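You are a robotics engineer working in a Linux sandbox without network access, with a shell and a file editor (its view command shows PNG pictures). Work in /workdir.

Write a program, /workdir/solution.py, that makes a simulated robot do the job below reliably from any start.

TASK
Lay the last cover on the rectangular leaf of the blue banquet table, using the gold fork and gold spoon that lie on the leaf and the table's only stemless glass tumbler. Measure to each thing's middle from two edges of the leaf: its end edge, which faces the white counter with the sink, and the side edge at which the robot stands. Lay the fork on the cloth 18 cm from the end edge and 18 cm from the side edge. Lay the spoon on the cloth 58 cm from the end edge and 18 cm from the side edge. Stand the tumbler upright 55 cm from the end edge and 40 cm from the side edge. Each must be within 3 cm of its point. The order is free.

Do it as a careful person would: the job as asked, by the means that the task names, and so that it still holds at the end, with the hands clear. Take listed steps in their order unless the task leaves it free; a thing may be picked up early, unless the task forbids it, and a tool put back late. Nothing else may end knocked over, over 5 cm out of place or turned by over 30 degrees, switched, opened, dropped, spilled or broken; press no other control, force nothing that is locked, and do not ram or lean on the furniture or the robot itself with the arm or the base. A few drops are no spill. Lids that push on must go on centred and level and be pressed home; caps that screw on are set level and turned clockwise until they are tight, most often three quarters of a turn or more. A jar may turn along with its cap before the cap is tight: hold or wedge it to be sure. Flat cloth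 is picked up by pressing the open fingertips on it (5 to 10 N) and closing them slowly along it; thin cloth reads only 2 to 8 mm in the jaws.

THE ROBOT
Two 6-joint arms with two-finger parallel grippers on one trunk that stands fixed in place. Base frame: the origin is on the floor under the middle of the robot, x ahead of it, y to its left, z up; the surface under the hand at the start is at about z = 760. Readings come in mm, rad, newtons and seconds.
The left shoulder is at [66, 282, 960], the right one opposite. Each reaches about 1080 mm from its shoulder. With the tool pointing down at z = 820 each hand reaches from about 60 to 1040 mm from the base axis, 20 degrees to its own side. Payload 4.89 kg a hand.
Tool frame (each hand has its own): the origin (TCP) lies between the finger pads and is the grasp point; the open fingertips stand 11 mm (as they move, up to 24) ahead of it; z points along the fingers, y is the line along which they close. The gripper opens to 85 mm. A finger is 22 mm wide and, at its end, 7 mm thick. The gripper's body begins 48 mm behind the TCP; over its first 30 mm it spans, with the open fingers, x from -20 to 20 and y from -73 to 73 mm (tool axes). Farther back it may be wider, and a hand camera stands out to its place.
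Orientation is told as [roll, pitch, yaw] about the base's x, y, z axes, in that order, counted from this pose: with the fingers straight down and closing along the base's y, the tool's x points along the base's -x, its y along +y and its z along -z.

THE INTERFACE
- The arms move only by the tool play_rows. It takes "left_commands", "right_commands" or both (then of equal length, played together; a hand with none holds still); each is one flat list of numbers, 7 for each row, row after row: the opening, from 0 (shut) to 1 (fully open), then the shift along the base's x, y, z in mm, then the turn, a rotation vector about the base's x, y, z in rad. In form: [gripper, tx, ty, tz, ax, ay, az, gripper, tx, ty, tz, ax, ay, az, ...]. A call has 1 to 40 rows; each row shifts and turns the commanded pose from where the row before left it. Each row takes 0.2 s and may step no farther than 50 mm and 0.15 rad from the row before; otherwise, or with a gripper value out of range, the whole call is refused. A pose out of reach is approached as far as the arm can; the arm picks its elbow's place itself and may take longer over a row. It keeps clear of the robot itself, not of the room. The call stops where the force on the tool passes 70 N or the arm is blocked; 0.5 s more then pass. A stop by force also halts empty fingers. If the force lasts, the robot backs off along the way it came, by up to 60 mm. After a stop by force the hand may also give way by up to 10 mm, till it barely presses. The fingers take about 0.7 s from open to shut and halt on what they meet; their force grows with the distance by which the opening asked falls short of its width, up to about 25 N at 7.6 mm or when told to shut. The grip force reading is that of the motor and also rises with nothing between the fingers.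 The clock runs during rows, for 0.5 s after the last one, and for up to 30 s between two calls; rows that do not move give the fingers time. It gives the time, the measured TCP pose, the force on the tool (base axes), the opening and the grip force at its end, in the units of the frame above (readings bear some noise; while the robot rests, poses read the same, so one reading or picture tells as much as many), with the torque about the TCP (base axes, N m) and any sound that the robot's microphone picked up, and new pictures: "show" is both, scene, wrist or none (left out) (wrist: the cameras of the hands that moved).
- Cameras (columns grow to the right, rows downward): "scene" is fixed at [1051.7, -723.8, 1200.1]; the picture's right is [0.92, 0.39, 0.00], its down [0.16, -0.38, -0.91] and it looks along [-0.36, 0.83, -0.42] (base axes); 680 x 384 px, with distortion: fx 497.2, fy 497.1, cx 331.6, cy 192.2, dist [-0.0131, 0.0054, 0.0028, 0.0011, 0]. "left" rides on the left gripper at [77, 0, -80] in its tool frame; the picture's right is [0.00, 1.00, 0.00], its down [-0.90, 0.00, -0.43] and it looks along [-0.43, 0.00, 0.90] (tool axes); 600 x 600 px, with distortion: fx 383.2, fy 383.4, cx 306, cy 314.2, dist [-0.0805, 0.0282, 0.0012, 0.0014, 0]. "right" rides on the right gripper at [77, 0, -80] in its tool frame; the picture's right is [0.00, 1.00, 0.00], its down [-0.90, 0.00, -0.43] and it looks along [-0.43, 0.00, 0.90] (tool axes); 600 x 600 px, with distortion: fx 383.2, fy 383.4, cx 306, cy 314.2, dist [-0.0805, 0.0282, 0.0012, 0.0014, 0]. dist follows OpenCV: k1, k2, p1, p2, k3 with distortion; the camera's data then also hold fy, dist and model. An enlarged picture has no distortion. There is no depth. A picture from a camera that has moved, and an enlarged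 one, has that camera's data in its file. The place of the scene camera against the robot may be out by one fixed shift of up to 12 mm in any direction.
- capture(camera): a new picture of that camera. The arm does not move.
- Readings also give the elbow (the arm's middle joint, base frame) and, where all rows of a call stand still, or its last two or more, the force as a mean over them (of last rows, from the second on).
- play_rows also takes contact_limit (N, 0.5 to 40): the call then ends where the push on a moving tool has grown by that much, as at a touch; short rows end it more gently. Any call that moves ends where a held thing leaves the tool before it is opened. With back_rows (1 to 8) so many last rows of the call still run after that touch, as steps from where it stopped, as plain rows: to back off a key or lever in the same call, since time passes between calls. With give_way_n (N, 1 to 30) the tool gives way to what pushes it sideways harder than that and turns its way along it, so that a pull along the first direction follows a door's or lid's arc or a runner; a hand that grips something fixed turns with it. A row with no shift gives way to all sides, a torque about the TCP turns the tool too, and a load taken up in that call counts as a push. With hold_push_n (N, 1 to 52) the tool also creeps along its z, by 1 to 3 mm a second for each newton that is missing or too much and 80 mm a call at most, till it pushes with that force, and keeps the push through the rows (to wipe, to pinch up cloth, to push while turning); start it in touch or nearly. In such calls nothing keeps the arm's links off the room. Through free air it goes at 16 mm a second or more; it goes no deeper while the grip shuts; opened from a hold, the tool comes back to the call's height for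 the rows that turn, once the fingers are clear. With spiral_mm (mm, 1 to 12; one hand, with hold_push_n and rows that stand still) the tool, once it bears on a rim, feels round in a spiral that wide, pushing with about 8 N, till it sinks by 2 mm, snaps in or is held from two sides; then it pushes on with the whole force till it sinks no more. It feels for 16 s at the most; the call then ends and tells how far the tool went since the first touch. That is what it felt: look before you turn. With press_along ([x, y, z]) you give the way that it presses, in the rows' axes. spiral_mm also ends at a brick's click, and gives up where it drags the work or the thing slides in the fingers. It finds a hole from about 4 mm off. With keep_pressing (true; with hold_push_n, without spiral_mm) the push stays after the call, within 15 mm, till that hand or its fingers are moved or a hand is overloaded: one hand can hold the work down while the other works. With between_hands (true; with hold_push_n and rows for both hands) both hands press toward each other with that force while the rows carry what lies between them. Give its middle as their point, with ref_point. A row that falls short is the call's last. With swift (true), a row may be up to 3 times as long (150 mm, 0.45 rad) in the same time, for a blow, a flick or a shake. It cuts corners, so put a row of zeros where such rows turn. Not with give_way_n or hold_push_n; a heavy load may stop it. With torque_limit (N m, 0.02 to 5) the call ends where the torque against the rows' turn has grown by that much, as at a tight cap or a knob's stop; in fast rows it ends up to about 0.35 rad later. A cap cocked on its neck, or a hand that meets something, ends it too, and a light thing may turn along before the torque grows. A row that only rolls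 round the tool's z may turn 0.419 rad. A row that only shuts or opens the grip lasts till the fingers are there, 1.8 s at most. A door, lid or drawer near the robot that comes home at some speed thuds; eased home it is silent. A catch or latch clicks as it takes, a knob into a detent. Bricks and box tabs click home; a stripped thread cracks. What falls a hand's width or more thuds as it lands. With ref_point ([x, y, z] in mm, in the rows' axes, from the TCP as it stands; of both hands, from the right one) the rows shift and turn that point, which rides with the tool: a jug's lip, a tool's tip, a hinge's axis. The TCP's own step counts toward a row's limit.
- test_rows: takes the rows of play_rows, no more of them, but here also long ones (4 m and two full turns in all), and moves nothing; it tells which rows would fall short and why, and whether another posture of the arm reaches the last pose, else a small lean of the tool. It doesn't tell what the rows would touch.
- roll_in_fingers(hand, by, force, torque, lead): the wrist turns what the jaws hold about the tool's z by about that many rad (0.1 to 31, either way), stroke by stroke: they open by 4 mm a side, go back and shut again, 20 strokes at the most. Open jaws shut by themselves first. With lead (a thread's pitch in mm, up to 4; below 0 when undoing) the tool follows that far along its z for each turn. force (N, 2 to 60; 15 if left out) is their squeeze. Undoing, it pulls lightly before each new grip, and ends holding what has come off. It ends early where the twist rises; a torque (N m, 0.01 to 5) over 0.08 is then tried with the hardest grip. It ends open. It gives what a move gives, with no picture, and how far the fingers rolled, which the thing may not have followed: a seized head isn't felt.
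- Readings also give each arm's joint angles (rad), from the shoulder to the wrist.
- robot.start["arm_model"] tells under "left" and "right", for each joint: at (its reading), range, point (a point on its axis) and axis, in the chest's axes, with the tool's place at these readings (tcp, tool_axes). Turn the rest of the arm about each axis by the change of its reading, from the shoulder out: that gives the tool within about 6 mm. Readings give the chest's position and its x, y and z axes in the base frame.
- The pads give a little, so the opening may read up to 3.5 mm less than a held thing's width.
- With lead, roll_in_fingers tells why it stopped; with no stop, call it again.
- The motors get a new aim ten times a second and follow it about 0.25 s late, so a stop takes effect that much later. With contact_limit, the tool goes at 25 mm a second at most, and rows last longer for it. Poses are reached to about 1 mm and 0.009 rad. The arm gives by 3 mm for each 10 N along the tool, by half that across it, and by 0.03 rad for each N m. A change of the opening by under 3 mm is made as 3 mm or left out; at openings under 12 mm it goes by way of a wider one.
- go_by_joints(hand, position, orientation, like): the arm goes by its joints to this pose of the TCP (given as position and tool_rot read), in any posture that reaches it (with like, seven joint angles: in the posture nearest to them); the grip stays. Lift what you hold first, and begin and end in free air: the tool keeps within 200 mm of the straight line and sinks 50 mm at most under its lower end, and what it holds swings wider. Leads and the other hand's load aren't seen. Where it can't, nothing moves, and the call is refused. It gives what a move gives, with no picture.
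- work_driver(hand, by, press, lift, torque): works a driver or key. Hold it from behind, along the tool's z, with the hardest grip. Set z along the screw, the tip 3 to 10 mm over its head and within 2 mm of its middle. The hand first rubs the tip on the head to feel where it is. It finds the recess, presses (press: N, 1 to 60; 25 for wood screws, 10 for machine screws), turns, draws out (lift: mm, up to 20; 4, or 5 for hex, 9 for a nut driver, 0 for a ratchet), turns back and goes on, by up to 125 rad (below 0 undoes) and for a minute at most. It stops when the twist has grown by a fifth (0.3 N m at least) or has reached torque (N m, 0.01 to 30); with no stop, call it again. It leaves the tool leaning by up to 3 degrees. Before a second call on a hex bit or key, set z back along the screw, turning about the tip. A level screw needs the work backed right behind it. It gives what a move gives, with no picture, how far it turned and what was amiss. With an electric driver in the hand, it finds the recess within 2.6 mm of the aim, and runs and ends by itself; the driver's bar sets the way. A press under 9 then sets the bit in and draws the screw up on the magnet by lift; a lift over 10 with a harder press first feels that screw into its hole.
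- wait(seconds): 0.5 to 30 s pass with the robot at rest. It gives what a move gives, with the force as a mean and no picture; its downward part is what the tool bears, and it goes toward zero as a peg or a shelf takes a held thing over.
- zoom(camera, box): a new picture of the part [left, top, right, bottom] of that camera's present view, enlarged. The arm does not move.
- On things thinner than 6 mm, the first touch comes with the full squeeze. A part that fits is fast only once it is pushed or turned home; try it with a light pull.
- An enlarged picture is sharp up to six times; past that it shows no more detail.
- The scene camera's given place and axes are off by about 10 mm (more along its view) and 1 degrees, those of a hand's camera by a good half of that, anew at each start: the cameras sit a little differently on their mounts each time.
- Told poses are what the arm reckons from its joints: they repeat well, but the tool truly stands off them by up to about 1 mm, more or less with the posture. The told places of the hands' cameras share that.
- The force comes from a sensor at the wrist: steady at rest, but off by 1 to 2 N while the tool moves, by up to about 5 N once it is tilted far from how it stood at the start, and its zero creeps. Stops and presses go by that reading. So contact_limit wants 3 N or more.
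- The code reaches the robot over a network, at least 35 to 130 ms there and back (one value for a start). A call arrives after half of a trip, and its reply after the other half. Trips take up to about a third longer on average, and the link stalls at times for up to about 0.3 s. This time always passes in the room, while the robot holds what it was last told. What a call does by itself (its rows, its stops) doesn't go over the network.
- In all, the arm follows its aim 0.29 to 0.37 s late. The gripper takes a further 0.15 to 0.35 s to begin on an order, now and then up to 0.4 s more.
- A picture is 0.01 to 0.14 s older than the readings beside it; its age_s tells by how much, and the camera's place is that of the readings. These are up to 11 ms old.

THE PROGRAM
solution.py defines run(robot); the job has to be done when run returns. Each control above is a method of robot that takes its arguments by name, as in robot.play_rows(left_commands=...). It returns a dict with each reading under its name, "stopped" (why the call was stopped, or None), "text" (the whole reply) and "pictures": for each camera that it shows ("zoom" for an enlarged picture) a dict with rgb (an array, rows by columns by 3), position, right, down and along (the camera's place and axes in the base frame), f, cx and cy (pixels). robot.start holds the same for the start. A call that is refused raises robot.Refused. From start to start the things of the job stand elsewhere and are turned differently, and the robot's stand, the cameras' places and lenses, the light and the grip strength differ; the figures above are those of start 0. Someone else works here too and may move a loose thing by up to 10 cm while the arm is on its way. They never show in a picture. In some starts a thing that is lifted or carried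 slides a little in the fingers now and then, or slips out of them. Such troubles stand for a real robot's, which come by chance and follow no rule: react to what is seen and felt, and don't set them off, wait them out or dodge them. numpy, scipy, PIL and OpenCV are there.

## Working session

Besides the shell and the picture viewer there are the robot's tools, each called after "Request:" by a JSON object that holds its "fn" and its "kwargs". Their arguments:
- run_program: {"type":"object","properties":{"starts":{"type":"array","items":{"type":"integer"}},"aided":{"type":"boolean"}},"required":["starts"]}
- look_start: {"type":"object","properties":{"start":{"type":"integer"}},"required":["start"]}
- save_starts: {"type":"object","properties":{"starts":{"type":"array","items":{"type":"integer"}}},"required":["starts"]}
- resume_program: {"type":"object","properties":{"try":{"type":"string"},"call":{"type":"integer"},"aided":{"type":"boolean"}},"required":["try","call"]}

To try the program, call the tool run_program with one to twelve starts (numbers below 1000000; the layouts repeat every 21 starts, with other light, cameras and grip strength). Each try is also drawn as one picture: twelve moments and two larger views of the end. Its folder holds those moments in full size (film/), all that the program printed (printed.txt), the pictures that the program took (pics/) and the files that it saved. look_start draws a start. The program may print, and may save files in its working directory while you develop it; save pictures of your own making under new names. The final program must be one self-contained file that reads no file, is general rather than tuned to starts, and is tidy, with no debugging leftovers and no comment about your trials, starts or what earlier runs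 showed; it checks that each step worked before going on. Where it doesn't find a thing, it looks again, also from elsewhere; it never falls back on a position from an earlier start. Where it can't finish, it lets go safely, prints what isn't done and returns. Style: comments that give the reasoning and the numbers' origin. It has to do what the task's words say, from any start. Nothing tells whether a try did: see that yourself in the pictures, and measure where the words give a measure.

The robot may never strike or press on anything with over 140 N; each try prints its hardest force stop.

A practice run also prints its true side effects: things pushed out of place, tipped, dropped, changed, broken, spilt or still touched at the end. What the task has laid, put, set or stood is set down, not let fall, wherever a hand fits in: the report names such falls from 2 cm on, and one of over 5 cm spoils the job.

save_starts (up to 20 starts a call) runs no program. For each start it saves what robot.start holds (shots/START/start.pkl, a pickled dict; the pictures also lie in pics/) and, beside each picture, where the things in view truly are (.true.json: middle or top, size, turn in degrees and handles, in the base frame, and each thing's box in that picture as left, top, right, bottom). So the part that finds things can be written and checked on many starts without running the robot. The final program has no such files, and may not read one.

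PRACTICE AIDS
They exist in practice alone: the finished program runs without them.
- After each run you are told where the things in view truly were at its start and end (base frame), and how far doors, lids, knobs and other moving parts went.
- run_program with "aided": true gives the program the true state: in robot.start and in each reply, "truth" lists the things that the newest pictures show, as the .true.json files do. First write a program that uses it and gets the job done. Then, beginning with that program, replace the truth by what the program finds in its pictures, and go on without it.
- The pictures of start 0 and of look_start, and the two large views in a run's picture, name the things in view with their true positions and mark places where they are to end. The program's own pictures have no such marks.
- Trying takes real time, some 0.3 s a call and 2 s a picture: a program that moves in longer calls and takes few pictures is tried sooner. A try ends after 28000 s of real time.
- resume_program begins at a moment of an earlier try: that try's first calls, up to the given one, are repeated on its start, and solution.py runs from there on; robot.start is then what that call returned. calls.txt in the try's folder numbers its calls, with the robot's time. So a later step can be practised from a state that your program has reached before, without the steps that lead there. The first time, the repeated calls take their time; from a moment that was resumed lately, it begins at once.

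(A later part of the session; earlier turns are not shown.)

Request:
{"fn": "run_program", "kwargs": {"starts": [148,149,150,159,163,154,167,160,169,170,184,175]}}

```text
start 148: the program ran to its end; ended at 131 s after 51 calls; force stops 0; side effects: none; picture: runs/017_start148/film.png
truly, at the start (base frame, mm): dinner fork middle [1071.0, 225.0, 767.0], turned -90.0 degrees; square table leaf top [1200.0, 160.0, 760.0], turned -90.0 degrees; soup spoon middle [735.0, 46.0, 768.0], turned -90.0 degrees; water glass middle [910.0, -264.0, 802.0], turned 53.0 degrees; napkin middle [506.0, -422.0, 769.0], its own corners [[611.0, -553.0, 773.0], [646.0, -360.0, 772.0], [393.0, -322.0, 665.0], [373.0, -440.0, 686.0]], 39% lying open; napkin ring middle [630.0, -456.0, 801.0], turned 79.0 degrees; charger plate middle [582.0, -447.0, 769.0], turned -90.0 degrees
truly, at the end (base frame, mm): dinner fork middle [777.0, 334.0, 767.0], turned 0.0 degrees; square table leaf top [1200.0, 160.0, 760.0], turned -90.0 degrees; soup spoon middle [779.0, -65.0, 768.0], turned 0.0 degrees; water glass middle [997.0, -35.0, 802.0], turned 65.0 degrees; napkin ring middle [630.0, -456.0, 801.0], turned 79.0 degrees; napkin middle [506.0, -422.0, 769.0], its own corners [[611.0, -553.0, 773.0], [646.0, -360.0, 772.0], [393.0, -322.0, 665.0], [373.0, -440.0, 686.0]], 39% lying open; wine glass middle [630.0, -672.0, 862.0], turned -90.0 degrees; charger plate middle [582.0, -447.0, 769.0], turned -90.0 degrees
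truly, parts that move: gas slider slides from 0 (shut) to 9 (open) mm: 0 at the start, 0 to 0 on the way, 0 at the end; igniter key slides from 0 (shut) to 5 (open) mm: -0 at the start, -0 to -0 on the way, -0 at the end

start 149: the program ran to its end; ended at 149 s after 54 calls; force stops 0; side effects: none; picture: runs/017_start149/film.png
truly, at the start (base frame, mm): dinner fork middle [992.0, 14.0, 767.0], turned -90.0 degrees; square table leaf top [1200.0, 110.0, 760.0], turned -90.0 degrees; soup spoon middle [886.0, 56.0, 768.0], turned -90.0 degrees; water glass middle [954.0, -416.0, 802.0], turned -36.0 degrees; napkin ring middle [630.0, -506.0, 801.0], turned 79.0 degrees; charger plate middle [582.0, -497.0, 769.0], turned -90.0 degrees; napkin middle [506.0, -472.0, 769.0], its own corners [[611.0, -603.0, 773.0], [646.0, -410.0, 772.0], [393.0, -372.0, 665.0], [373.0, -490.0, 686.0]], 39% lying open; wine glass middle [630.0, -722.0, 862.0], turned -90.0 degrees
truly, at the end (base frame, mm): dinner fork middle [779.0, 277.0, 767.0], turned -9.0 degrees; square table leaf top [1200.0, 110.0, 760.0], turned -90.0 degrees; soup spoon middle [777.0, -113.0, 768.0], turned 1.0 degrees; water glass middle [997.0, -85.0, 802.0], turned -7.0 degrees; napkin ring middle [630.0, -506.0, 801.0], turned 79.0 degrees; napkin middle [506.0, -472.0, 769.0], its own corners [[611.0, -603.0, 773.0], [646.0, -410.0, 772.0], [393.0, -372.0, 665.0], [373.0, -490.0, 686.0]], 39% lying open; charger plate middle [582.0, -497.0, 769.0], turned -90.0 degrees; wine glass middle [630.0, -722.0, 862.0], turned -90.0 degrees
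truly, parts that move: gas slider slides from 0 (shut) to 9 (open) mm: 0 at the start, 0 to 0 on the way, 0 at the end; igniter key slides from 0 (shut) to 5 (open) mm: -0 at the start, -0 to -0 on the way, -0 at the end
Trying again: the left hand was stopped: stopped in row 35 (left hand): the held thing left the tool; the commanded pose is now the measured one.
Trying again: the spoon no longer shows under the fingers.

start 150: the program ran to its end; ended at 128 s after 49 calls; force stops 0; side effects: none; picture: runs/017_start150/film.png
truly, at the start (base frame, mm): dinner fork middle [1024.0, 221.0, 767.0], turned -90.0 degrees; square table leaf top [1200.0, 110.0, 760.0], turned -90.0 degrees; soup spoon middle [787.0, 31.0, 768.0], turned -90.0 degrees; water glass middle [952.0, -521.0, 802.0], turned -50.0 degrees; napkin ring middle [630.0, -506.0, 801.0], turned 79.0 degrees; charger plate middle [582.0, -497.0, 769.0], turned -90.0 degrees; napkin middle [506.0, -472.0, 769.0], its own corners [[611.0, -603.0, 773.0], [646.0, -410.0, 772.0], [393.0, -372.0, 665.0], [373.0, -490.0, 686.0]], 39% lying open; wine glass middle [630.0, -722.0, 862.0], turned -90.0 degrees
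truly, at the end (base frame, mm): dinner fork middle [777.0, 285.0, 767.0], turned 0.0 degrees; square table leaf top [1200.0, 110.0, 760.0], turned -90.0 degrees; soup spoon middle [778.0, -116.0, 768.0], turned 0.0 degrees; water glass middle [997.0, -88.0, 802.0], turned 26.0 degrees; napkin ring middle [630.0, -506.0, 801.0], turned 79.0 degrees; napkin middle [506.0, -472.0, 769.0], its own corners [[611.0, -603.0, 773.0], [646.0, -410.0, 772.0], [393.0, -372.0, 665.0], [373.0, -490.0, 686.0]], 39% lying open; charger plate middle [582.0, -497.0, 769.0], turned -90.0 degrees; wine glass middle [630.0, -722.0, 862.0], turned -90.0 degrees
truly, parts that move: gas slider slides from 0 (shut) to 9 (open) mm: 0 at the start, 0 to 0 on the way, 0 at the end; igniter key slides from 0 (shut) to 5 (open) mm: -0 at the start, -0 to -0 on the way, -0 at the end
Trying again: the fork no longer shows under the fingers.

start 159: the program ran to its end; ended at 117 s after 44 calls; force stops 0; side effects: none; picture: runs/017_start159/film.png
truly, at the start (base frame, mm): dinner fork middle [971.0, 3.0, 767.0], turned -90.0 degrees; square table leaf top [1200.0, 160.0, 760.0], turned -90.0 degrees; soup spoon middle [684.0, 37.0, 768.0], turned -90.0 degrees; water glass middle [965.0, -351.0, 802.0], turned 135.0 degrees; napkin ring middle [630.0, -456.0, 801.0], turned 79.0 degrees; napkin middle [506.0, -422.0, 769.0], its own corners [[611.0, -553.0, 773.0], [646.0, -360.0, 772.0], [393.0, -322.0, 665.0], [373.0, -440.0, 686.0]], 39% lying open; charger plate middle [582.0, -447.0, 769.0], turned -90.0 degrees
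truly, at the end (base frame, mm): dinner fork middle [780.0, 336.0, 767.0], turned -1.0 degrees; square table leaf top [1200.0, 160.0, 760.0], turned -90.0 degrees; soup spoon middle [776.0, -65.0, 768.0], turned 0.0 degrees; water glass middle [995.0, -32.0, 802.0], turned 168.0 degrees; napkin ring middle [630.0, -456.0, 801.0], turned 79.0 degrees; napkin middle [506.0, -422.0, 769.0], its own corners [[611.0, -553.0, 773.0], [646.0, -360.0, 772.0], [393.0, -322.0, 665.0], [373.0, -440.0, 686.0]], 39% lying open; wine glass middle [630.0, -672.0, 862.0], turned -90.0 degrees; charger plate middle [582.0, -447.0, 769.0], turned -90.0 degrees
truly, parts that move: gas slider slides from 0 (shut) to 9 (open) mm: 0 at the start, 0 to 0 on the way, 0 at the end; igniter key slides from 0 (shut) to 5 (open) mm: -0 at the start, -0 to -0 on the way, -0 at the end

start 163: the program ran to its end; ended at 157 s after 53 calls; force stops 0; side effects: none; picture: runs/017_start163/film.png
truly, at the start (base frame, mm): dinner fork middle [970.0, -89.0, 767.0], turned -90.0 degrees; square table leaf top [1200.0, 160.0, 760.0], turned -90.0 degrees; soup spoon middle [884.0, 23.0, 768.0], turned -90.0 degrees; water glass middle [1093.0, -330.0, 802.0], turned 59.0 degrees; napkin ring middle [630.0, -456.0, 801.0], turned 79.0 degrees; charger plate middle [582.0, -447.0, 769.0], turned -90.0 degrees; napkin middle [506.0, -422.0, 769.0], its own corners [[611.0, -553.0, 773.0], [646.0, -360.0, 772.0], [393.0, -322.0, 665.0], [373.0, -440.0, 686.0]], 39% lying open
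truly, at the end (base frame, mm): dinner fork middle [778.0, 337.0, 767.0], turned -1.0 degrees; square table leaf top [1200.0, 160.0, 760.0], turned -90.0 degrees; soup spoon middle [781.0, -64.0, 768.0], turned 0.0 degrees; water glass middle [999.0, -35.0, 802.0], turned 81.0 degrees; napkin ring middle [630.0, -456.0, 801.0], turned 79.0 degrees; napkin middle [506.0, -422.0, 769.0], its own corners [[611.0, -553.0, 773.0], [646.0, -360.0, 772.0], [393.0, -322.0, 665.0], [373.0, -440.0, 686.0]], 39% lying open; wine glass middle [630.0, -672.0, 862.0], turned -90.0 degrees; charger plate middle [582.0, -447.0, 769.0], turned -90.0 degrees
truly, parts that move: gas slider slides from 0 (shut) to 9 (open) mm: 0 at the start, 0 to 0 on the way, 0 at the end

start 154: the program ran to its end; ended at 126 s after 45 calls; force stops 0; side effects: none; picture: runs/017_start154/film.png
truly, at the start (base frame, mm): dinner fork middle [708.0, -77.0, 767.0], turned 0.0 degrees; square table leaf top [690.0, 450.0, 760.0], turned 0.0 degrees; soup spoon middle [764.0, -25.0, 768.0], turned 0.0 degrees; water glass middle [1118.0, 464.0, 802.0], turned 165.0 degrees; gas slider middle [635.0, 680.0, 785.0], slid to 0.0 (shut 0.0, open 9.0)
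truly, at the end (base frame, mm): dinner fork middle [515.0, 28.0, 767.0], turned 90.0 degrees; soup spoon middle [915.0, 28.0, 768.0], turned 90.0 degrees; water glass middle [884.0, 246.0, 802.0], turned 136.0 degrees; gas slider middle [635.0, 680.0, 785.0], slid to 0.0 (shut 0.0, open 9.0); gas lighter middle [635.0, 756.0, 770.0], turned 0.0 degrees
truly, parts that move: gas slider slides from 0 (shut) to 9 (open) mm: 0 at the start, 0 to 0 on the way, 0 at the end

start 167: the program ran to its end; ended at 138 s after 49 calls; force stops 0; side effects: none; picture: runs/017_start167/film.png
truly, at the start (base frame, mm): dinner fork middle [805.0, 64.0, 767.0], turned -90.0 degrees; square table leaf top [1200.0, 210.0, 760.0], turned -90.0 degrees; soup spoon middle [629.0, 217.0, 768.0], turned -90.0 degrees; water glass middle [1106.0, -321.0, 802.0], turned 152.0 degrees; napkin ring middle [630.0, -406.0, 801.0], turned 79.0 degrees; charger plate middle [582.0, -397.0, 769.0], turned -90.0 degrees; napkin middle [506.0, -372.0, 769.0], its own corners [[611.0, -503.0, 773.0], [646.0, -310.0, 772.0], [393.0, -272.0, 665.0], [373.0, -390.0, 686.0]], 39% lying open; wine glass middle [630.0, -622.0, 862.0], turned -90.0 degrees
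truly, at the end (base frame, mm): dinner fork middle [777.0, 387.0, 767.0], turned 0.0 degrees; square table leaf top [1200.0, 210.0, 760.0], turned -90.0 degrees; soup spoon middle [778.0, -13.0, 768.0], turned 0.0 degrees; water glass middle [995.0, 19.0, 802.0], turned -172.0 degrees; wine glass middle [630.0, -622.0, 862.0], turned -90.0 degrees; napkin ring middle [630.0, -406.0, 801.0], turned 79.0 degrees; napkin middle [506.0, -372.0, 769.0], its own corners [[611.0, -503.0, 773.0], [646.0, -310.0, 772.0], [393.0, -272.0, 665.0], [373.0, -390.0, 686.0]], 39% lying open; charger plate middle [582.0, -397.0, 769.0], turned -90.0 degrees
Trying again: the spoon no longer shows under the fingers.

start 160: the program ran to its end; ended at 113 s after 43 calls; force stops 0; side effects: none; picture: runs/017_start160/film.png
truly, at the start (base frame, mm): dinner fork middle [613.0, 251.0, 767.0], turned 0.0 degrees; square table leaf top [690.0, 450.0, 760.0], turned 0.0 degrees; soup spoon middle [854.0, 94.0, 768.0], turned 0.0 degrees; water glass middle [1083.0, 446.0, 802.0], turned 17.0 degrees; gas slider middle [635.0, 688.0, 785.0], slid to 0.0 (shut 0.0, open 9.0); gas lighter middle [635.0, 764.0, 770.0], turned 0.0 degrees; igniter key middle [635.0, 736.0, 785.0], slid to -0.0 (shut 0.0, open 5.0)
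truly, at the end (base frame, mm): dinner fork middle [510.0, 30.0, 767.0], turned 90.0 degrees; square table leaf top [690.0, 450.0, 760.0], turned 0.0 degrees; soup spoon middle [912.0, 31.0, 768.0], turned 90.0 degrees; water glass middle [884.0, 249.0, 802.0], turned -26.0 degrees; gas slider middle [635.0, 688.0, 785.0], slid to 0.0 (shut 0.0, open 9.0); gas lighter middle [635.0, 764.0, 770.0], turned 0.0 degrees
truly, parts that move: gas slider slides from 0 (shut) to 9 (open) mm: 0 at the start, 0 to 0 on the way, 0 at the end; igniter key slides from 0 (shut) to 5 (open) mm: -0 at the start, -0 to -0 on the way, -0 at the end

start 169: the program ran to its end; ended at 143 s after 55 calls; force stops 0; side effects: none; picture: runs/017_start169/film.png
truly, at the start (base frame, mm): dinner fork middle [1071.0, 225.0, 767.0], turned -90.0 degrees; soup spoon middle [735.0, 46.0, 768.0], turned -90.0 degrees; water glass middle [910.0, -264.0, 802.0], turned 53.0 degrees; napkin ring middle [630.0, -456.0, 801.0], turned 79.0 degrees; charger plate middle [582.0, -447.0, 769.0], turned -90.0 degrees; napkin middle [506.0, -422.0, 769.0], its own corners [[611.0, -553.0, 773.0], [646.0, -360.0, 772.0], [393.0, -322.0, 665.0], [373.0, -440.0, 686.0]], 39% lying open; wine glass middle [630.0, -672.0, 862.0], turned -90.0 degrees
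truly, at the end (base frame, mm): dinner fork middle [775.0, 334.0, 767.0], turned 0.0 degrees; square table leaf top [1200.0, 160.0, 760.0], turned -90.0 degrees; soup spoon middle [776.0, -64.0, 768.0], turned 0.0 degrees; water glass middle [994.0, -35.0, 802.0], turned 73.0 degrees; napkin ring middle [630.0, -456.0, 801.0], turned 79.0 degrees; napkin middle [506.0, -422.0, 769.0], its own corners [[611.0, -553.0, 773.0], [646.0, -360.0, 772.0], [393.0, -322.0, 665.0], [373.0, -440.0, 686.0]], 39% lying open; wine glass middle [630.0, -672.0, 862.0], turned -90.0 degrees; charger plate middle [582.0, -447.0, 769.0], turned -90.0 degrees
truly, parts that move: gas slider slides from 0 (shut) to 9 (open) mm: 0 at the start, 0 to 0 on the way, 0 at the end; igniter key slides from 0 (shut) to 5 (open) mm: -0 at the start, -0 to -0 on the way, -0 at the end
Trying again: the tumbler no longer shows under the fingers.

start 170: the program ran to its end; ended at 146 s after 55 calls; force stops 0; side effects: none; picture: runs/017_start170/film.png
truly, at the start (base frame, mm): dinner fork middle [992.0, 14.0, 767.0], turned -90.0 degrees; soup spoon middle [886.0, 56.0, 768.0], turned -90.0 degrees; water glass middle [954.0, -416.0, 802.0], turned -36.0 degrees; napkin ring middle [630.0, -506.0, 801.0], turned 79.0 degrees; charger plate middle [582.0, -497.0, 769.0], turned -90.0 degrees; napkin middle [506.0, -472.0, 769.0], its own corners [[611.0, -603.0, 773.0], [646.0, -410.0, 772.0], [393.0, -372.0, 665.0], [373.0, -490.0, 686.0]], 39% lying open
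truly, at the end (base frame, mm): dinner fork middle [775.0, 284.0, 767.0], turned 0.0 degrees; square table leaf top [1200.0, 110.0, 760.0], turned -90.0 degrees; soup spoon middle [773.0, -116.0, 768.0], turned -1.0 degrees; water glass middle [995.0, -87.0, 802.0], turned -7.0 degrees; napkin ring middle [630.0, -506.0, 801.0], turned 79.0 degrees; napkin middle [506.0, -472.0, 769.0], its own corners [[611.0, -603.0, 773.0], [646.0, -410.0, 772.0], [393.0, -372.0, 665.0], [373.0, -490.0, 686.0]], 39% lying open; charger plate middle [582.0, -497.0, 769.0], turned -90.0 degrees; wine glass middle [630.0, -722.0, 862.0], turned -90.0 degrees
truly, parts that move: gas slider slides from 0 (shut) to 9 (open) mm: 0 at the start, 0 to 0 on the way, 0 at the end; igniter key slides from 0 (shut) to 5 (open) mm: -0 at the start, -0 to -0 on the way, -0 at the end
Trying again: the spoon no longer shows under the fingers.

start 184: the program ran to its end; ended at 151 s after 53 calls; force stops 0; side effects: none; picture: runs/017_start184/film.png
truly, at the start (base frame, mm): dinner fork middle [970.0, -89.0, 767.0], turned -90.0 degrees; square table leaf top [1200.0, 160.0, 760.0], turned -90.0 degrees; soup spoon middle [884.0, 23.0, 768.0], turned -90.0 degrees; water glass middle [1093.0, -330.0, 802.0], turned 59.0 degrees; napkin ring middle [630.0, -456.0, 801.0], turned 79.0 degrees; charger plate middle [582.0, -447.0, 769.0], turned -90.0 degrees; napkin middle [506.0, -422.0, 769.0], its own corners [[611.0, -553.0, 773.0], [646.0, -360.0, 772.0], [393.0, -322.0, 665.0], [373.0, -440.0, 686.0]], 39% lying open; wine glass middle [630.0, -672.0, 862.0], turned -90.0 degrees
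truly, at the end (base frame, mm): dinner fork middle [777.0, 335.0, 767.0], turned -1.0 degrees; square table leaf top [1200.0, 160.0, 760.0], turned -90.0 degrees; soup spoon middle [779.0, -66.0, 768.0], turned 0.0 degrees; water glass middle [994.0, -37.0, 802.0], turned 86.0 degrees; napkin ring middle [630.0, -456.0, 801.0], turned 79.0 degrees; napkin middle [506.0, -422.0, 769.0], its own corners [[611.0, -553.0, 773.0], [646.0, -360.0, 772.0], [393.0, -322.0, 665.0], [373.0, -440.0, 686.0]], 39% lying open; wine glass middle [630.0, -672.0, 862.0], turned -90.0 degrees; charger plate middle [582.0, -447.0, 769.0], turned -90.0 degrees

start 175: the program ran to its end; ended at 129 s after 45 calls; force stops 0; side effects: none; picture: runs/017_start175/film.png
truly, at the start (base frame, mm): dinner fork middle [708.0, -77.0, 767.0], turned 0.0 degrees; square table leaf top [690.0, 450.0, 760.0], turned 0.0 degrees; soup spoon middle [764.0, -25.0, 768.0], turned 0.0 degrees; water glass middle [1118.0, 464.0, 802.0], turned 165.0 degrees; gas slider middle [635.0, 680.0, 785.0], slid to 0.0 (shut 0.0, open 9.0); salt shaker middle [785.0, 659.0, 804.0], turned 0.0 degrees; gas lighter middle [635.0, 756.0, 770.0], turned 0.0 degrees; igniter key middle [635.0, 728.0, 785.0], slid to -0.0 (shut 0.0, open 5.0); pepper mill middle [850.0, 669.0, 850.0], turned 0.0 degrees
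truly, at the end (base frame, mm): dinner fork middle [512.0, 29.0, 767.0], turned 90.0 degrees; square table leaf top [690.0, 450.0, 760.0], turned 0.0 degrees; soup spoon middle [915.0, 31.0, 768.0], turned 91.0 degrees; water glass middle [884.0, 249.0, 802.0], turned 132.0 degrees; gas slider middle [635.0, 680.0, 785.0], slid to 0.0 (shut 0.0, open 9.0); gas lighter middle [635.0, 756.0, 770.0], turned 0.0 degrees; igniter key middle [635.0, 728.0, 785.0], slid to -0.0 (shut 0.0, open 5.0)
truly, parts that move: gas slider slides from 0 (shut) to 9 (open) mm: 0 at the start, 0 to 0 on the way, 0 at the end; igniter key slides from 0 (shut) to 5 (open) mm: -0 at the start, -0 to -0 on the way, -0 at the end
```

```bash
cd /workdir && for s in 149 150 163 167 169 170 154; do echo "== $s"; grep -v "^leaf" runs/017_start$s/log.txt | cut -c1-170; done; grep -h "last look" runs/01[67]_*/log.txt | awk '{print $NF}' | sort | tr '\n' ' '
```

```text
== 149
  saw {'fork': ([451.2, 395.1], 0, 0.86), 'spoon': ([409.6, 289.2], 0, 0.94), 'tumbler': ([882.2, 356.5], 90, 1.0)}
fork left rake [1006.0, 15.0, 787.0, 0.0, 0.0, 35.0] 1 17
  saw {'fork': ([453.1, 394.0], 1, 0.86)}
     last look 776 0.81
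  saw {'fork': ([451.7, 360.9], -1, 0.86)}
fork left  [955.0, 21.0, 791.0, 269.0, 12.0, 15.0] 2 39
  saw {'fork': ([454.2, 361.2], -1, 0.89)}
     last look 686 0.84
    on closing round 7.6 [0.6, -0.9, 2.3]
    after lifting 7.6 [0.5, -0.7, -0.9]
   !! the left hand was stopped: stopped in row 35 (left hand): the held thing left the tool; the commanded pose is now the measured one
  saw {'fork': ([189.9, 183.5], 81, 0.85)}
spoon left  [888.0, 57.0, 786.0, 270.0, 0.0, 0.0] 1 65
  saw {'spoon': ([410.9, 287.7], 0, 0.95)}
     last look 675 -0.15
   !! the spoon no longer shows under the fingers
  saw {'spoon': ([487.0, 272.0], -2, 0.94)}
spoon right  [871.0, -21.0, 786.0, 268.0, 0.0, 0.0] 1 13
  saw {'spoon': ([487.2, 270.5], -3, 0.93)}
     last look 693 0.93
    on closing round 11.6 [0.2, 0.0, 0.2]
    after lifting 11.6 [0.3, 0.0, -0.8]
    after carrying 11.2 [0.3, -0.2, -0.8]
  saw {'spoon': ([579.9, 179.4], 90, 0.94)}
tumbler right  [956.0, -416.0, 844.0, -10.0, 0.0, 25.0] 1 105
  saw {'tumbler': ([883.2, 355.6], 90, 1.0)}
     last look (array([-0.5, -0.2]), np.float64(1.0))
    on closing round 78.5 [1.0, -0.2, 1.2]
    after lifting 78.5 [0.6, -1.5, -1.8]
    after carrying 78.5 [1.1, -0.7, -0.9]
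  saw {'tumbler': ([551.1, 399.4], 90, 1.0)}
  saw {'fork': ([189.4, 182.6], 81, 0.87)}
  saw {'spoon': ([578.8, 180.4], 90, 0.94), 'tumbler': ([549.8, 399.4], 90, 1.0)}
  saw {'tumbler': ([550.4, 399.6], 90, 1.0)}
== 150
  saw {'fork': ([244.8, 427.1], 0, 0.87), 'spoon': ([434.0, 189.9], 0, 0.93), 'tumbler': ([986.0, 354.4], 90, 1.67)}
fork left rake [1040.0, 221.0, 788.0, 0.0, 0.0, 25.0] 1 17
  saw {'fork': ([244.8, 426.3], 0, 0.85)}
     last look 749 -0.1
   !! the fork no longer shows under the fingers
  saw {}
  saw {'fork': ([315.7, 399.3], 0, 0.9)}
fork left  [994.0, 153.0, 791.0, 270.0, 12.0, 10.0] 1 35
  saw {'fork': ([314.8, 397.1], 0, 0.88)}
     last look 704 0.83
    on closing round 8.4 [-0.6, 0.3, 1.5]
    after lifting 8.0 [-0.3, -0.1, -1.3]
    after carrying 8.0 [-0.1, 0.2, -0.8]
  saw {'fork': ([180.5, 180.2], 90, 0.84)}
spoon right  [789.0, 31.0, 786.0, 270.0, 0.0, 0.0] 1 12
  saw {'spoon': ([433.1, 187.7], 0, 0.95)}
     last look 654 0.93
    on closing round 11.6 [0.0, 0.2, 0.8]
    after lifting 11.6 [0.1, -0.3, -0.8]
    after carrying 11.6 [0.1, 0.0, -0.2]
  saw {'spoon': ([580.8, 179.6], 90, 0.91)}
tumbler right  [954.0, -521.0, 844.0, -56.0, 0.0, 25.0] 1 84
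  saw {'tumbler': ([986.0, 353.1], 90, 1.0)}
     last look (array([-0.1,  0.3]), np.float64(1.0))
    on closing round 78.5 [0.1, -1.0, 1.6]
    after lifting 78.5 [0.1, -1.2, -1.5]
    after carrying 78.5 [0.4, -1.9, -1.7]
  saw {'tumbler': ([551.8, 399.4], 90, 1.0)}
  saw {'fork': ([180.5, 180.1], 91, 0.87)}
  saw {'spoon': ([580.6, 181.4], 90, 0.91), 'tumbler': ([552.1, 399.8], 90, 1.0)}
  saw {'tumbler': ([551.9, 399.8], 90, 1.0)}
== 163
  saw {'fork': ([605.7, 372.2], 0, 0.79), 'spoon': ([493.8, 286.6], 0, 0.92), 'tumbler': ([847.7, 496.1], 90, 2.58)}
fork right rake [985.0, -90.0, 788.0, 0.0, 0.0, 25.0] 1 13
  saw {'fork': ([604.8, 371.2], 0, 0.81)}
     last look 677 0.76
  saw {'fork': ([605.7, 335.5], -2, 0.82)}
fork left  [930.0, -77.0, 792.0, 268.0, 12.0, 30.0] 2 31
  saw {'fork': ([607.1, 336.0], -2, 0.83)}
     last look 680 0.76
    on closing round 8.0 [1.3, 1.0, 0.0]
    after lifting 8.0 [1.3, 0.6, -1.0]
    after carrying 8.0 [-0.4, 0.4, -1.6]
  saw {'fork': ([178.9, 181.5], 88, 0.8)}
spoon left  [885.0, 23.0, 787.0, 270.0, 0.0, 5.0] 1 81
  saw {'spoon': ([492.6, 285.5], 0, 0.9)}
     last look 740 0.86
    on closing round 11.5 [0.4, 0.3, 1.3]
    after lifting 11.5 [-0.3, -0.8, -1.3]
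    after carrying 11.5 [0.2, 0.1, -1.1]
  saw {'spoon': ([579.4, 182.5], 90, 0.92)}
tumbler right  [1095.0, -332.0, 844.0, -0.0, 0.0, 35.0] 1 52
  saw {'tumbler': ([846.0, 495.3], 90, 1.0)}
     last look (array([-0.4, -0.1]), np.float64(0.96))
    on closing round 78.8 [-0.2, -1.9, 2.7]
    after lifting 78.8 [-0.3, -2.4, -0.4]
    after carrying 78.8 [0.0, -2.5, -0.5]
  saw {'tumbler': ([550.5, 400.8], 90, 1.0)}
  saw {'fork': ([179.2, 181.4], 89, 0.83)}
  saw {'spoon': ([580.0, 183.3], 90, 0.92), 'tumbler': ([551.9, 401.1], 90, 1.0)}
  saw {'tumbler': ([551.4, 401.3], 90, 1.0)}
== 167
  saw {'fork': ([500.3, 205.8], 0, 0.73), 'spoon': ([347.5, 32.0], 0, 0.85), 'tumbler': ([886.4, 513.2], 90, 1.99)}
fork left  [802.0, 65.0, 786.0, 270.0, 0.0, 0.0] 1 18
  saw {'fork': ([500.9, 208.8], 0, 0.74)}
     last look 690 0.67
    on closing round 8.0 [-0.5, 0.0, 0.0]
    after lifting 8.0 [-0.4, -0.3, -0.7]
    after carrying 8.0 [-0.1, -0.3, -0.2]
  saw {'fork': ([178.7, 181.5], 90, 0.87)}
spoon left  [628.0, 218.0, 786.0, 270.0, 0.0, 0.0] 1 47
  saw {'spoon': ([347.3, 32.9], 0, 0.91)}
     last look 666 -0.05
   !! the spoon no longer shows under the fingers
  saw {'spoon': ([415.6, 56.8], 3, 0.86)}
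spoon right  [653.0, 150.0, 786.0, 273.0, 0.0, 0.0] 1 13
  saw {'spoon': ([415.8, 57.5], 3, 0.86)}
     last look 665 0.88
    on closing round 11.6 [-0.5, 0.3, -0.3]
    after lifting 11.6 [-0.4, 0.3, -0.8]
    after carrying 11.6 [0.1, 0.8, -0.8]
  saw {'spoon': ([578.0, 182.5], 90, 0.87)}
tumbler right  [1110.0, -320.0, 844.0, -10.0, 0.0, 45.0] 1 86
  saw {'tumbler': ([887.9, 510.4], 90, 1.0)}
     last look (array([ 0.2, -0.2]), np.float64(0.97))
    on closing round 76.8 [0.6, 0.1, 4.1]
    after lifting 76.8 [0.0, 1.2, -0.2]
    after carrying 76.8 [-0.2, 1.5, 0.2]
  saw {'tumbler': ([547.0, 399.8], 90, 1.0)}
  saw {'fork': ([179.2, 181.1], 90, 0.86), 'tumbler': ([543.5, 398.4], 90, 0.64)}
  saw {'spoon': ([578.2, 181.9], 90, 0.83), 'tumbler': ([545.4, 398.4], 90, 1.0)}
  saw {'tumbler': ([546.0, 397.1], 90, 1.0)}
== 169
  saw {'fork': ([291.0, 472.7], 0, 0.84), 'spoon': ([469.3, 137.6], 0, 0.91), 'tumbler': ([778.6, 314.5], 90, 2.97)}
fork left rake [1082.0, 224.0, 787.0, -0.0, 0.0, 38.0] 1 18
  saw {'fork': ([290.0, 473.9], 0, 0.85)}
     last look 743 0.81
  saw {'fork': ([290.9, 406.6], 0, 0.86)}
fork left  [999.0, 224.0, 790.0, 270.0, 12.0, 0.0] 1 40
  saw {'fork': ([290.0, 407.3], -1, 0.85)}
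     last look 665 0.8
    on closing round 9.0 [1.3, 0.6, -0.2]
    after lifting 9.0 [0.9, 0.3, -1.6]
    after carrying 9.0 [0.4, 0.3, -1.2]
  saw {'fork': ([181.9, 178.3], 90, 0.8)}
spoon right  [734.0, 46.0, 786.0, 270.0, 0.0, 0.0] 1 13
  saw {'spoon': ([469.3, 139.3], 0, 0.93)}
     last look 667 0.92
    on closing round 11.7 [0.0, 0.1, 0.4]
    after lifting 11.7 [-0.1, 0.0, -0.5]
    after carrying 11.7 [0.3, 1.0, -0.6]
  saw {'spoon': ([579.4, 180.7], 90, 0.93)}
tumbler right  [910.0, -264.0, 844.0, 10.0, 0.0, 30.0] 1 93
  saw {'tumbler': ([778.8, 315.2], 90, 0.99)}
     last look (array([ 44.7, -57.8]), np.float64(0.54))
   !! the tumbler no longer shows under the fingers
  saw {'tumbler': ([835.4, 358.9], 90, 0.92)}
tumbler right  [955.0, -321.0, 844.0, 1.0, 0.0, 30.0] 1 102
  saw {'tumbler': ([835.5, 357.9], 90, 1.0)}
     last look (array([ 1.1, -0.5]), np.float64(1.0))
    on closing round 77.6 [-1.6, -1.0, 0.8]
    after lifting 77.6 [-1.6, -0.1, -2.2]
    after carrying 77.6 [-1.5, -0.6, -2.9]
  saw {'tumbler': ([549.5, 399.0], 90, 1.0)}
  saw {'fork': ([182.2, 178.1], 90, 0.86)}
  saw {'spoon': ([579.0, 180.4], 90, 0.93), 'tumbler': ([549.3, 398.2], 90, 1.0)}
  saw {'tumbler': ([549.0, 398.2], 90, 1.0)}
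== 170
  saw {'fork': ([451.8, 395.6], 0, 0.8), 'spoon': ([409.4, 289.3], 0, 0.89), 'tumbler': ([880.7, 358.4], 90, 1.0)}
fork left rake [1006.0, 12.0, 787.0, -0.0, 0.0, 38.0] 1 17
  saw {'fork': ([450.6, 395.4], 0, 0.81)}
     last look 756 0.69
  saw {'fork': ([451.8, 361.9], 0, 0.8)}
fork left  [955.0, 18.0, 791.0, 270.0, 12.0, 15.0] 2 39
  saw {'fork': ([452.9, 360.8], -1, 0.81)}
     last look 702 0.75
    on closing round 8.0 [0.1, 0.8, 0.7]
    after lifting 8.0 [0.1, 0.1, -0.9]
    after carrying 8.0 [-0.7, 0.9, 0.4]
  saw {'fork': ([180.8, 179.0], 90, 0.83)}
spoon left  [887.0, 55.0, 786.0, 270.0, 0.0, 0.0] 1 67
  saw {'spoon': ([409.5, 288.4], 0, 0.92)}
     last look 708 0.0
   !! the spoon no longer shows under the fingers
  saw {'spoon': ([395.7, 361.2], -10, 0.89)}
spoon left  [955.0, 71.0, 790.0, 260.0, 12.0, 5.0] 1 78
  saw {'spoon': ([395.5, 361.3], -10, 0.88)}
     last look 739 0.84
    on closing round 11.1 [-0.5, 0.9, 0.5]
    after lifting 11.1 [-0.5, 0.9, -1.3]
    after carrying 11.1 [-0.7, 0.9, -0.9]
  saw {'spoon': ([580.0, 176.2], 90, 0.84)}
tumbler right  [955.0, -416.0, 844.0, -10.0, 0.0, 25.0] 1 13
  saw {'tumbler': ([881.1, 359.2], 90, 1.0)}
     last look (array([0.5, 0.1]), np.float64(1.0))
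    on closing round 78.8 [-1.0, -1.2, 0.4]
    after lifting 78.8 [0.0, -0.9, -2.8]
    after carrying 78.8 [-0.6, -0.8, -2.3]
  saw {'tumbler': ([550.3, 399.2], 90, 1.0)}
  saw {'fork': ([181.7, 180.2], 91, 0.77)}
  saw {'spoon': ([579.7, 176.8], 90, 0.86), 'tumbler': ([550.6, 399.2], 90, 1.0)}
  saw {'tumbler': ([550.2, 400.2], 90, 1.0)}
== 154
  saw {'spoon': ([429.7, 126.2], 0, 0.88), 'fork': ([372.6, 73.4], 0, 0.88), 'tumbler': ([783.9, 617.8], 0, 1.0)}
spoon left  [769.0, -26.0, 788.0, -0.0, 0.0, -15.0] 2 18
  saw {'fork': ([374.4, 74.9], 0, 0.64), 'spoon': ([427.9, 127.0], 0, 0.84)}
     last look 623 0.84
    on closing round 11.5 [0.2, 0.9, 0.0]
    after lifting 11.5 [0.2, 0.9, -1.5]
    after carrying 11.5 [-1.0, -0.6, -1.0]
  saw {'spoon': ([580.0, 180.4], 90, 0.92)}
fork right  [708.0, -79.0, 786.0, -0.0, 0.0, 0.0] 1 31
  saw {'fork': ([373.7, 74.8], 1, 0.87)}
     last look 710 0.76
    on closing round 8.3 [0.6, 0.2, 0.3]
    after lifting 8.3 [0.5, 0.0, -0.8]
    after carrying 8.3 [0.7, -0.4, -0.7]
  saw {'fork': ([181.3, 180.3], 90, 0.88)}
tumbler left  [1120.0, 465.0, 844.0, 17.0, 0.0, 50.0] 1 61
  saw {'tumbler': ([784.4, 618.3], 0, 1.0)}
     last look (array([0.8, 0.4]), np.float64(0.88))
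    on closing round 78.4 [0.9, -1.2, 2.5]
    after lifting 78.4 [0.9, -0.5, 0.2]
    after carrying 78.4 [0.0, -2.1, -0.3]
  saw {'tumbler': ([551.2, 398.2], 0, 1.0)}
  saw {'spoon': ([581.2, 179.5], 90, 0.92), 'tumbler': ([549.1, 398.3], 0, 1.0)}
  saw {'fork': ([180.9, 179.4], 90, 0.81)}
  saw {'spoon': ([581.5, 181.6], 90, 0.92), 'tumbler': ([549.0, 398.8], 0, 0.96)}
-0.03 -0.05 -0.1 -0.15 0.0 0.0 0.64 0.67 0.69 0.72 0.72 0.74 0.75 0.75 0.76 0.76 0.76 0.76 0.79 0.8 0.8 0.8 0.81 0.81 0.82 0.82 0.83 0.84 0.84 0.84 0.85 0.86 0.86 0.88 0.88 0.9 0.91 0.92 0.93 0.93 0.95 0.95 0.95 np.float64(0.54)) np.float64(0.88)) np.float64(0.93)) np.float64(0.96)) np.float64(0.97)) np.float64(0.97)) np.float64(0.99)) np.float64(0.99)) np.float64(1.0)) np.float64(1.0)) np.float64(1.0)) np.float64(1.0)) np.float64(1.0)) np.float64(1.0)) np.float64(1.0)) 
```

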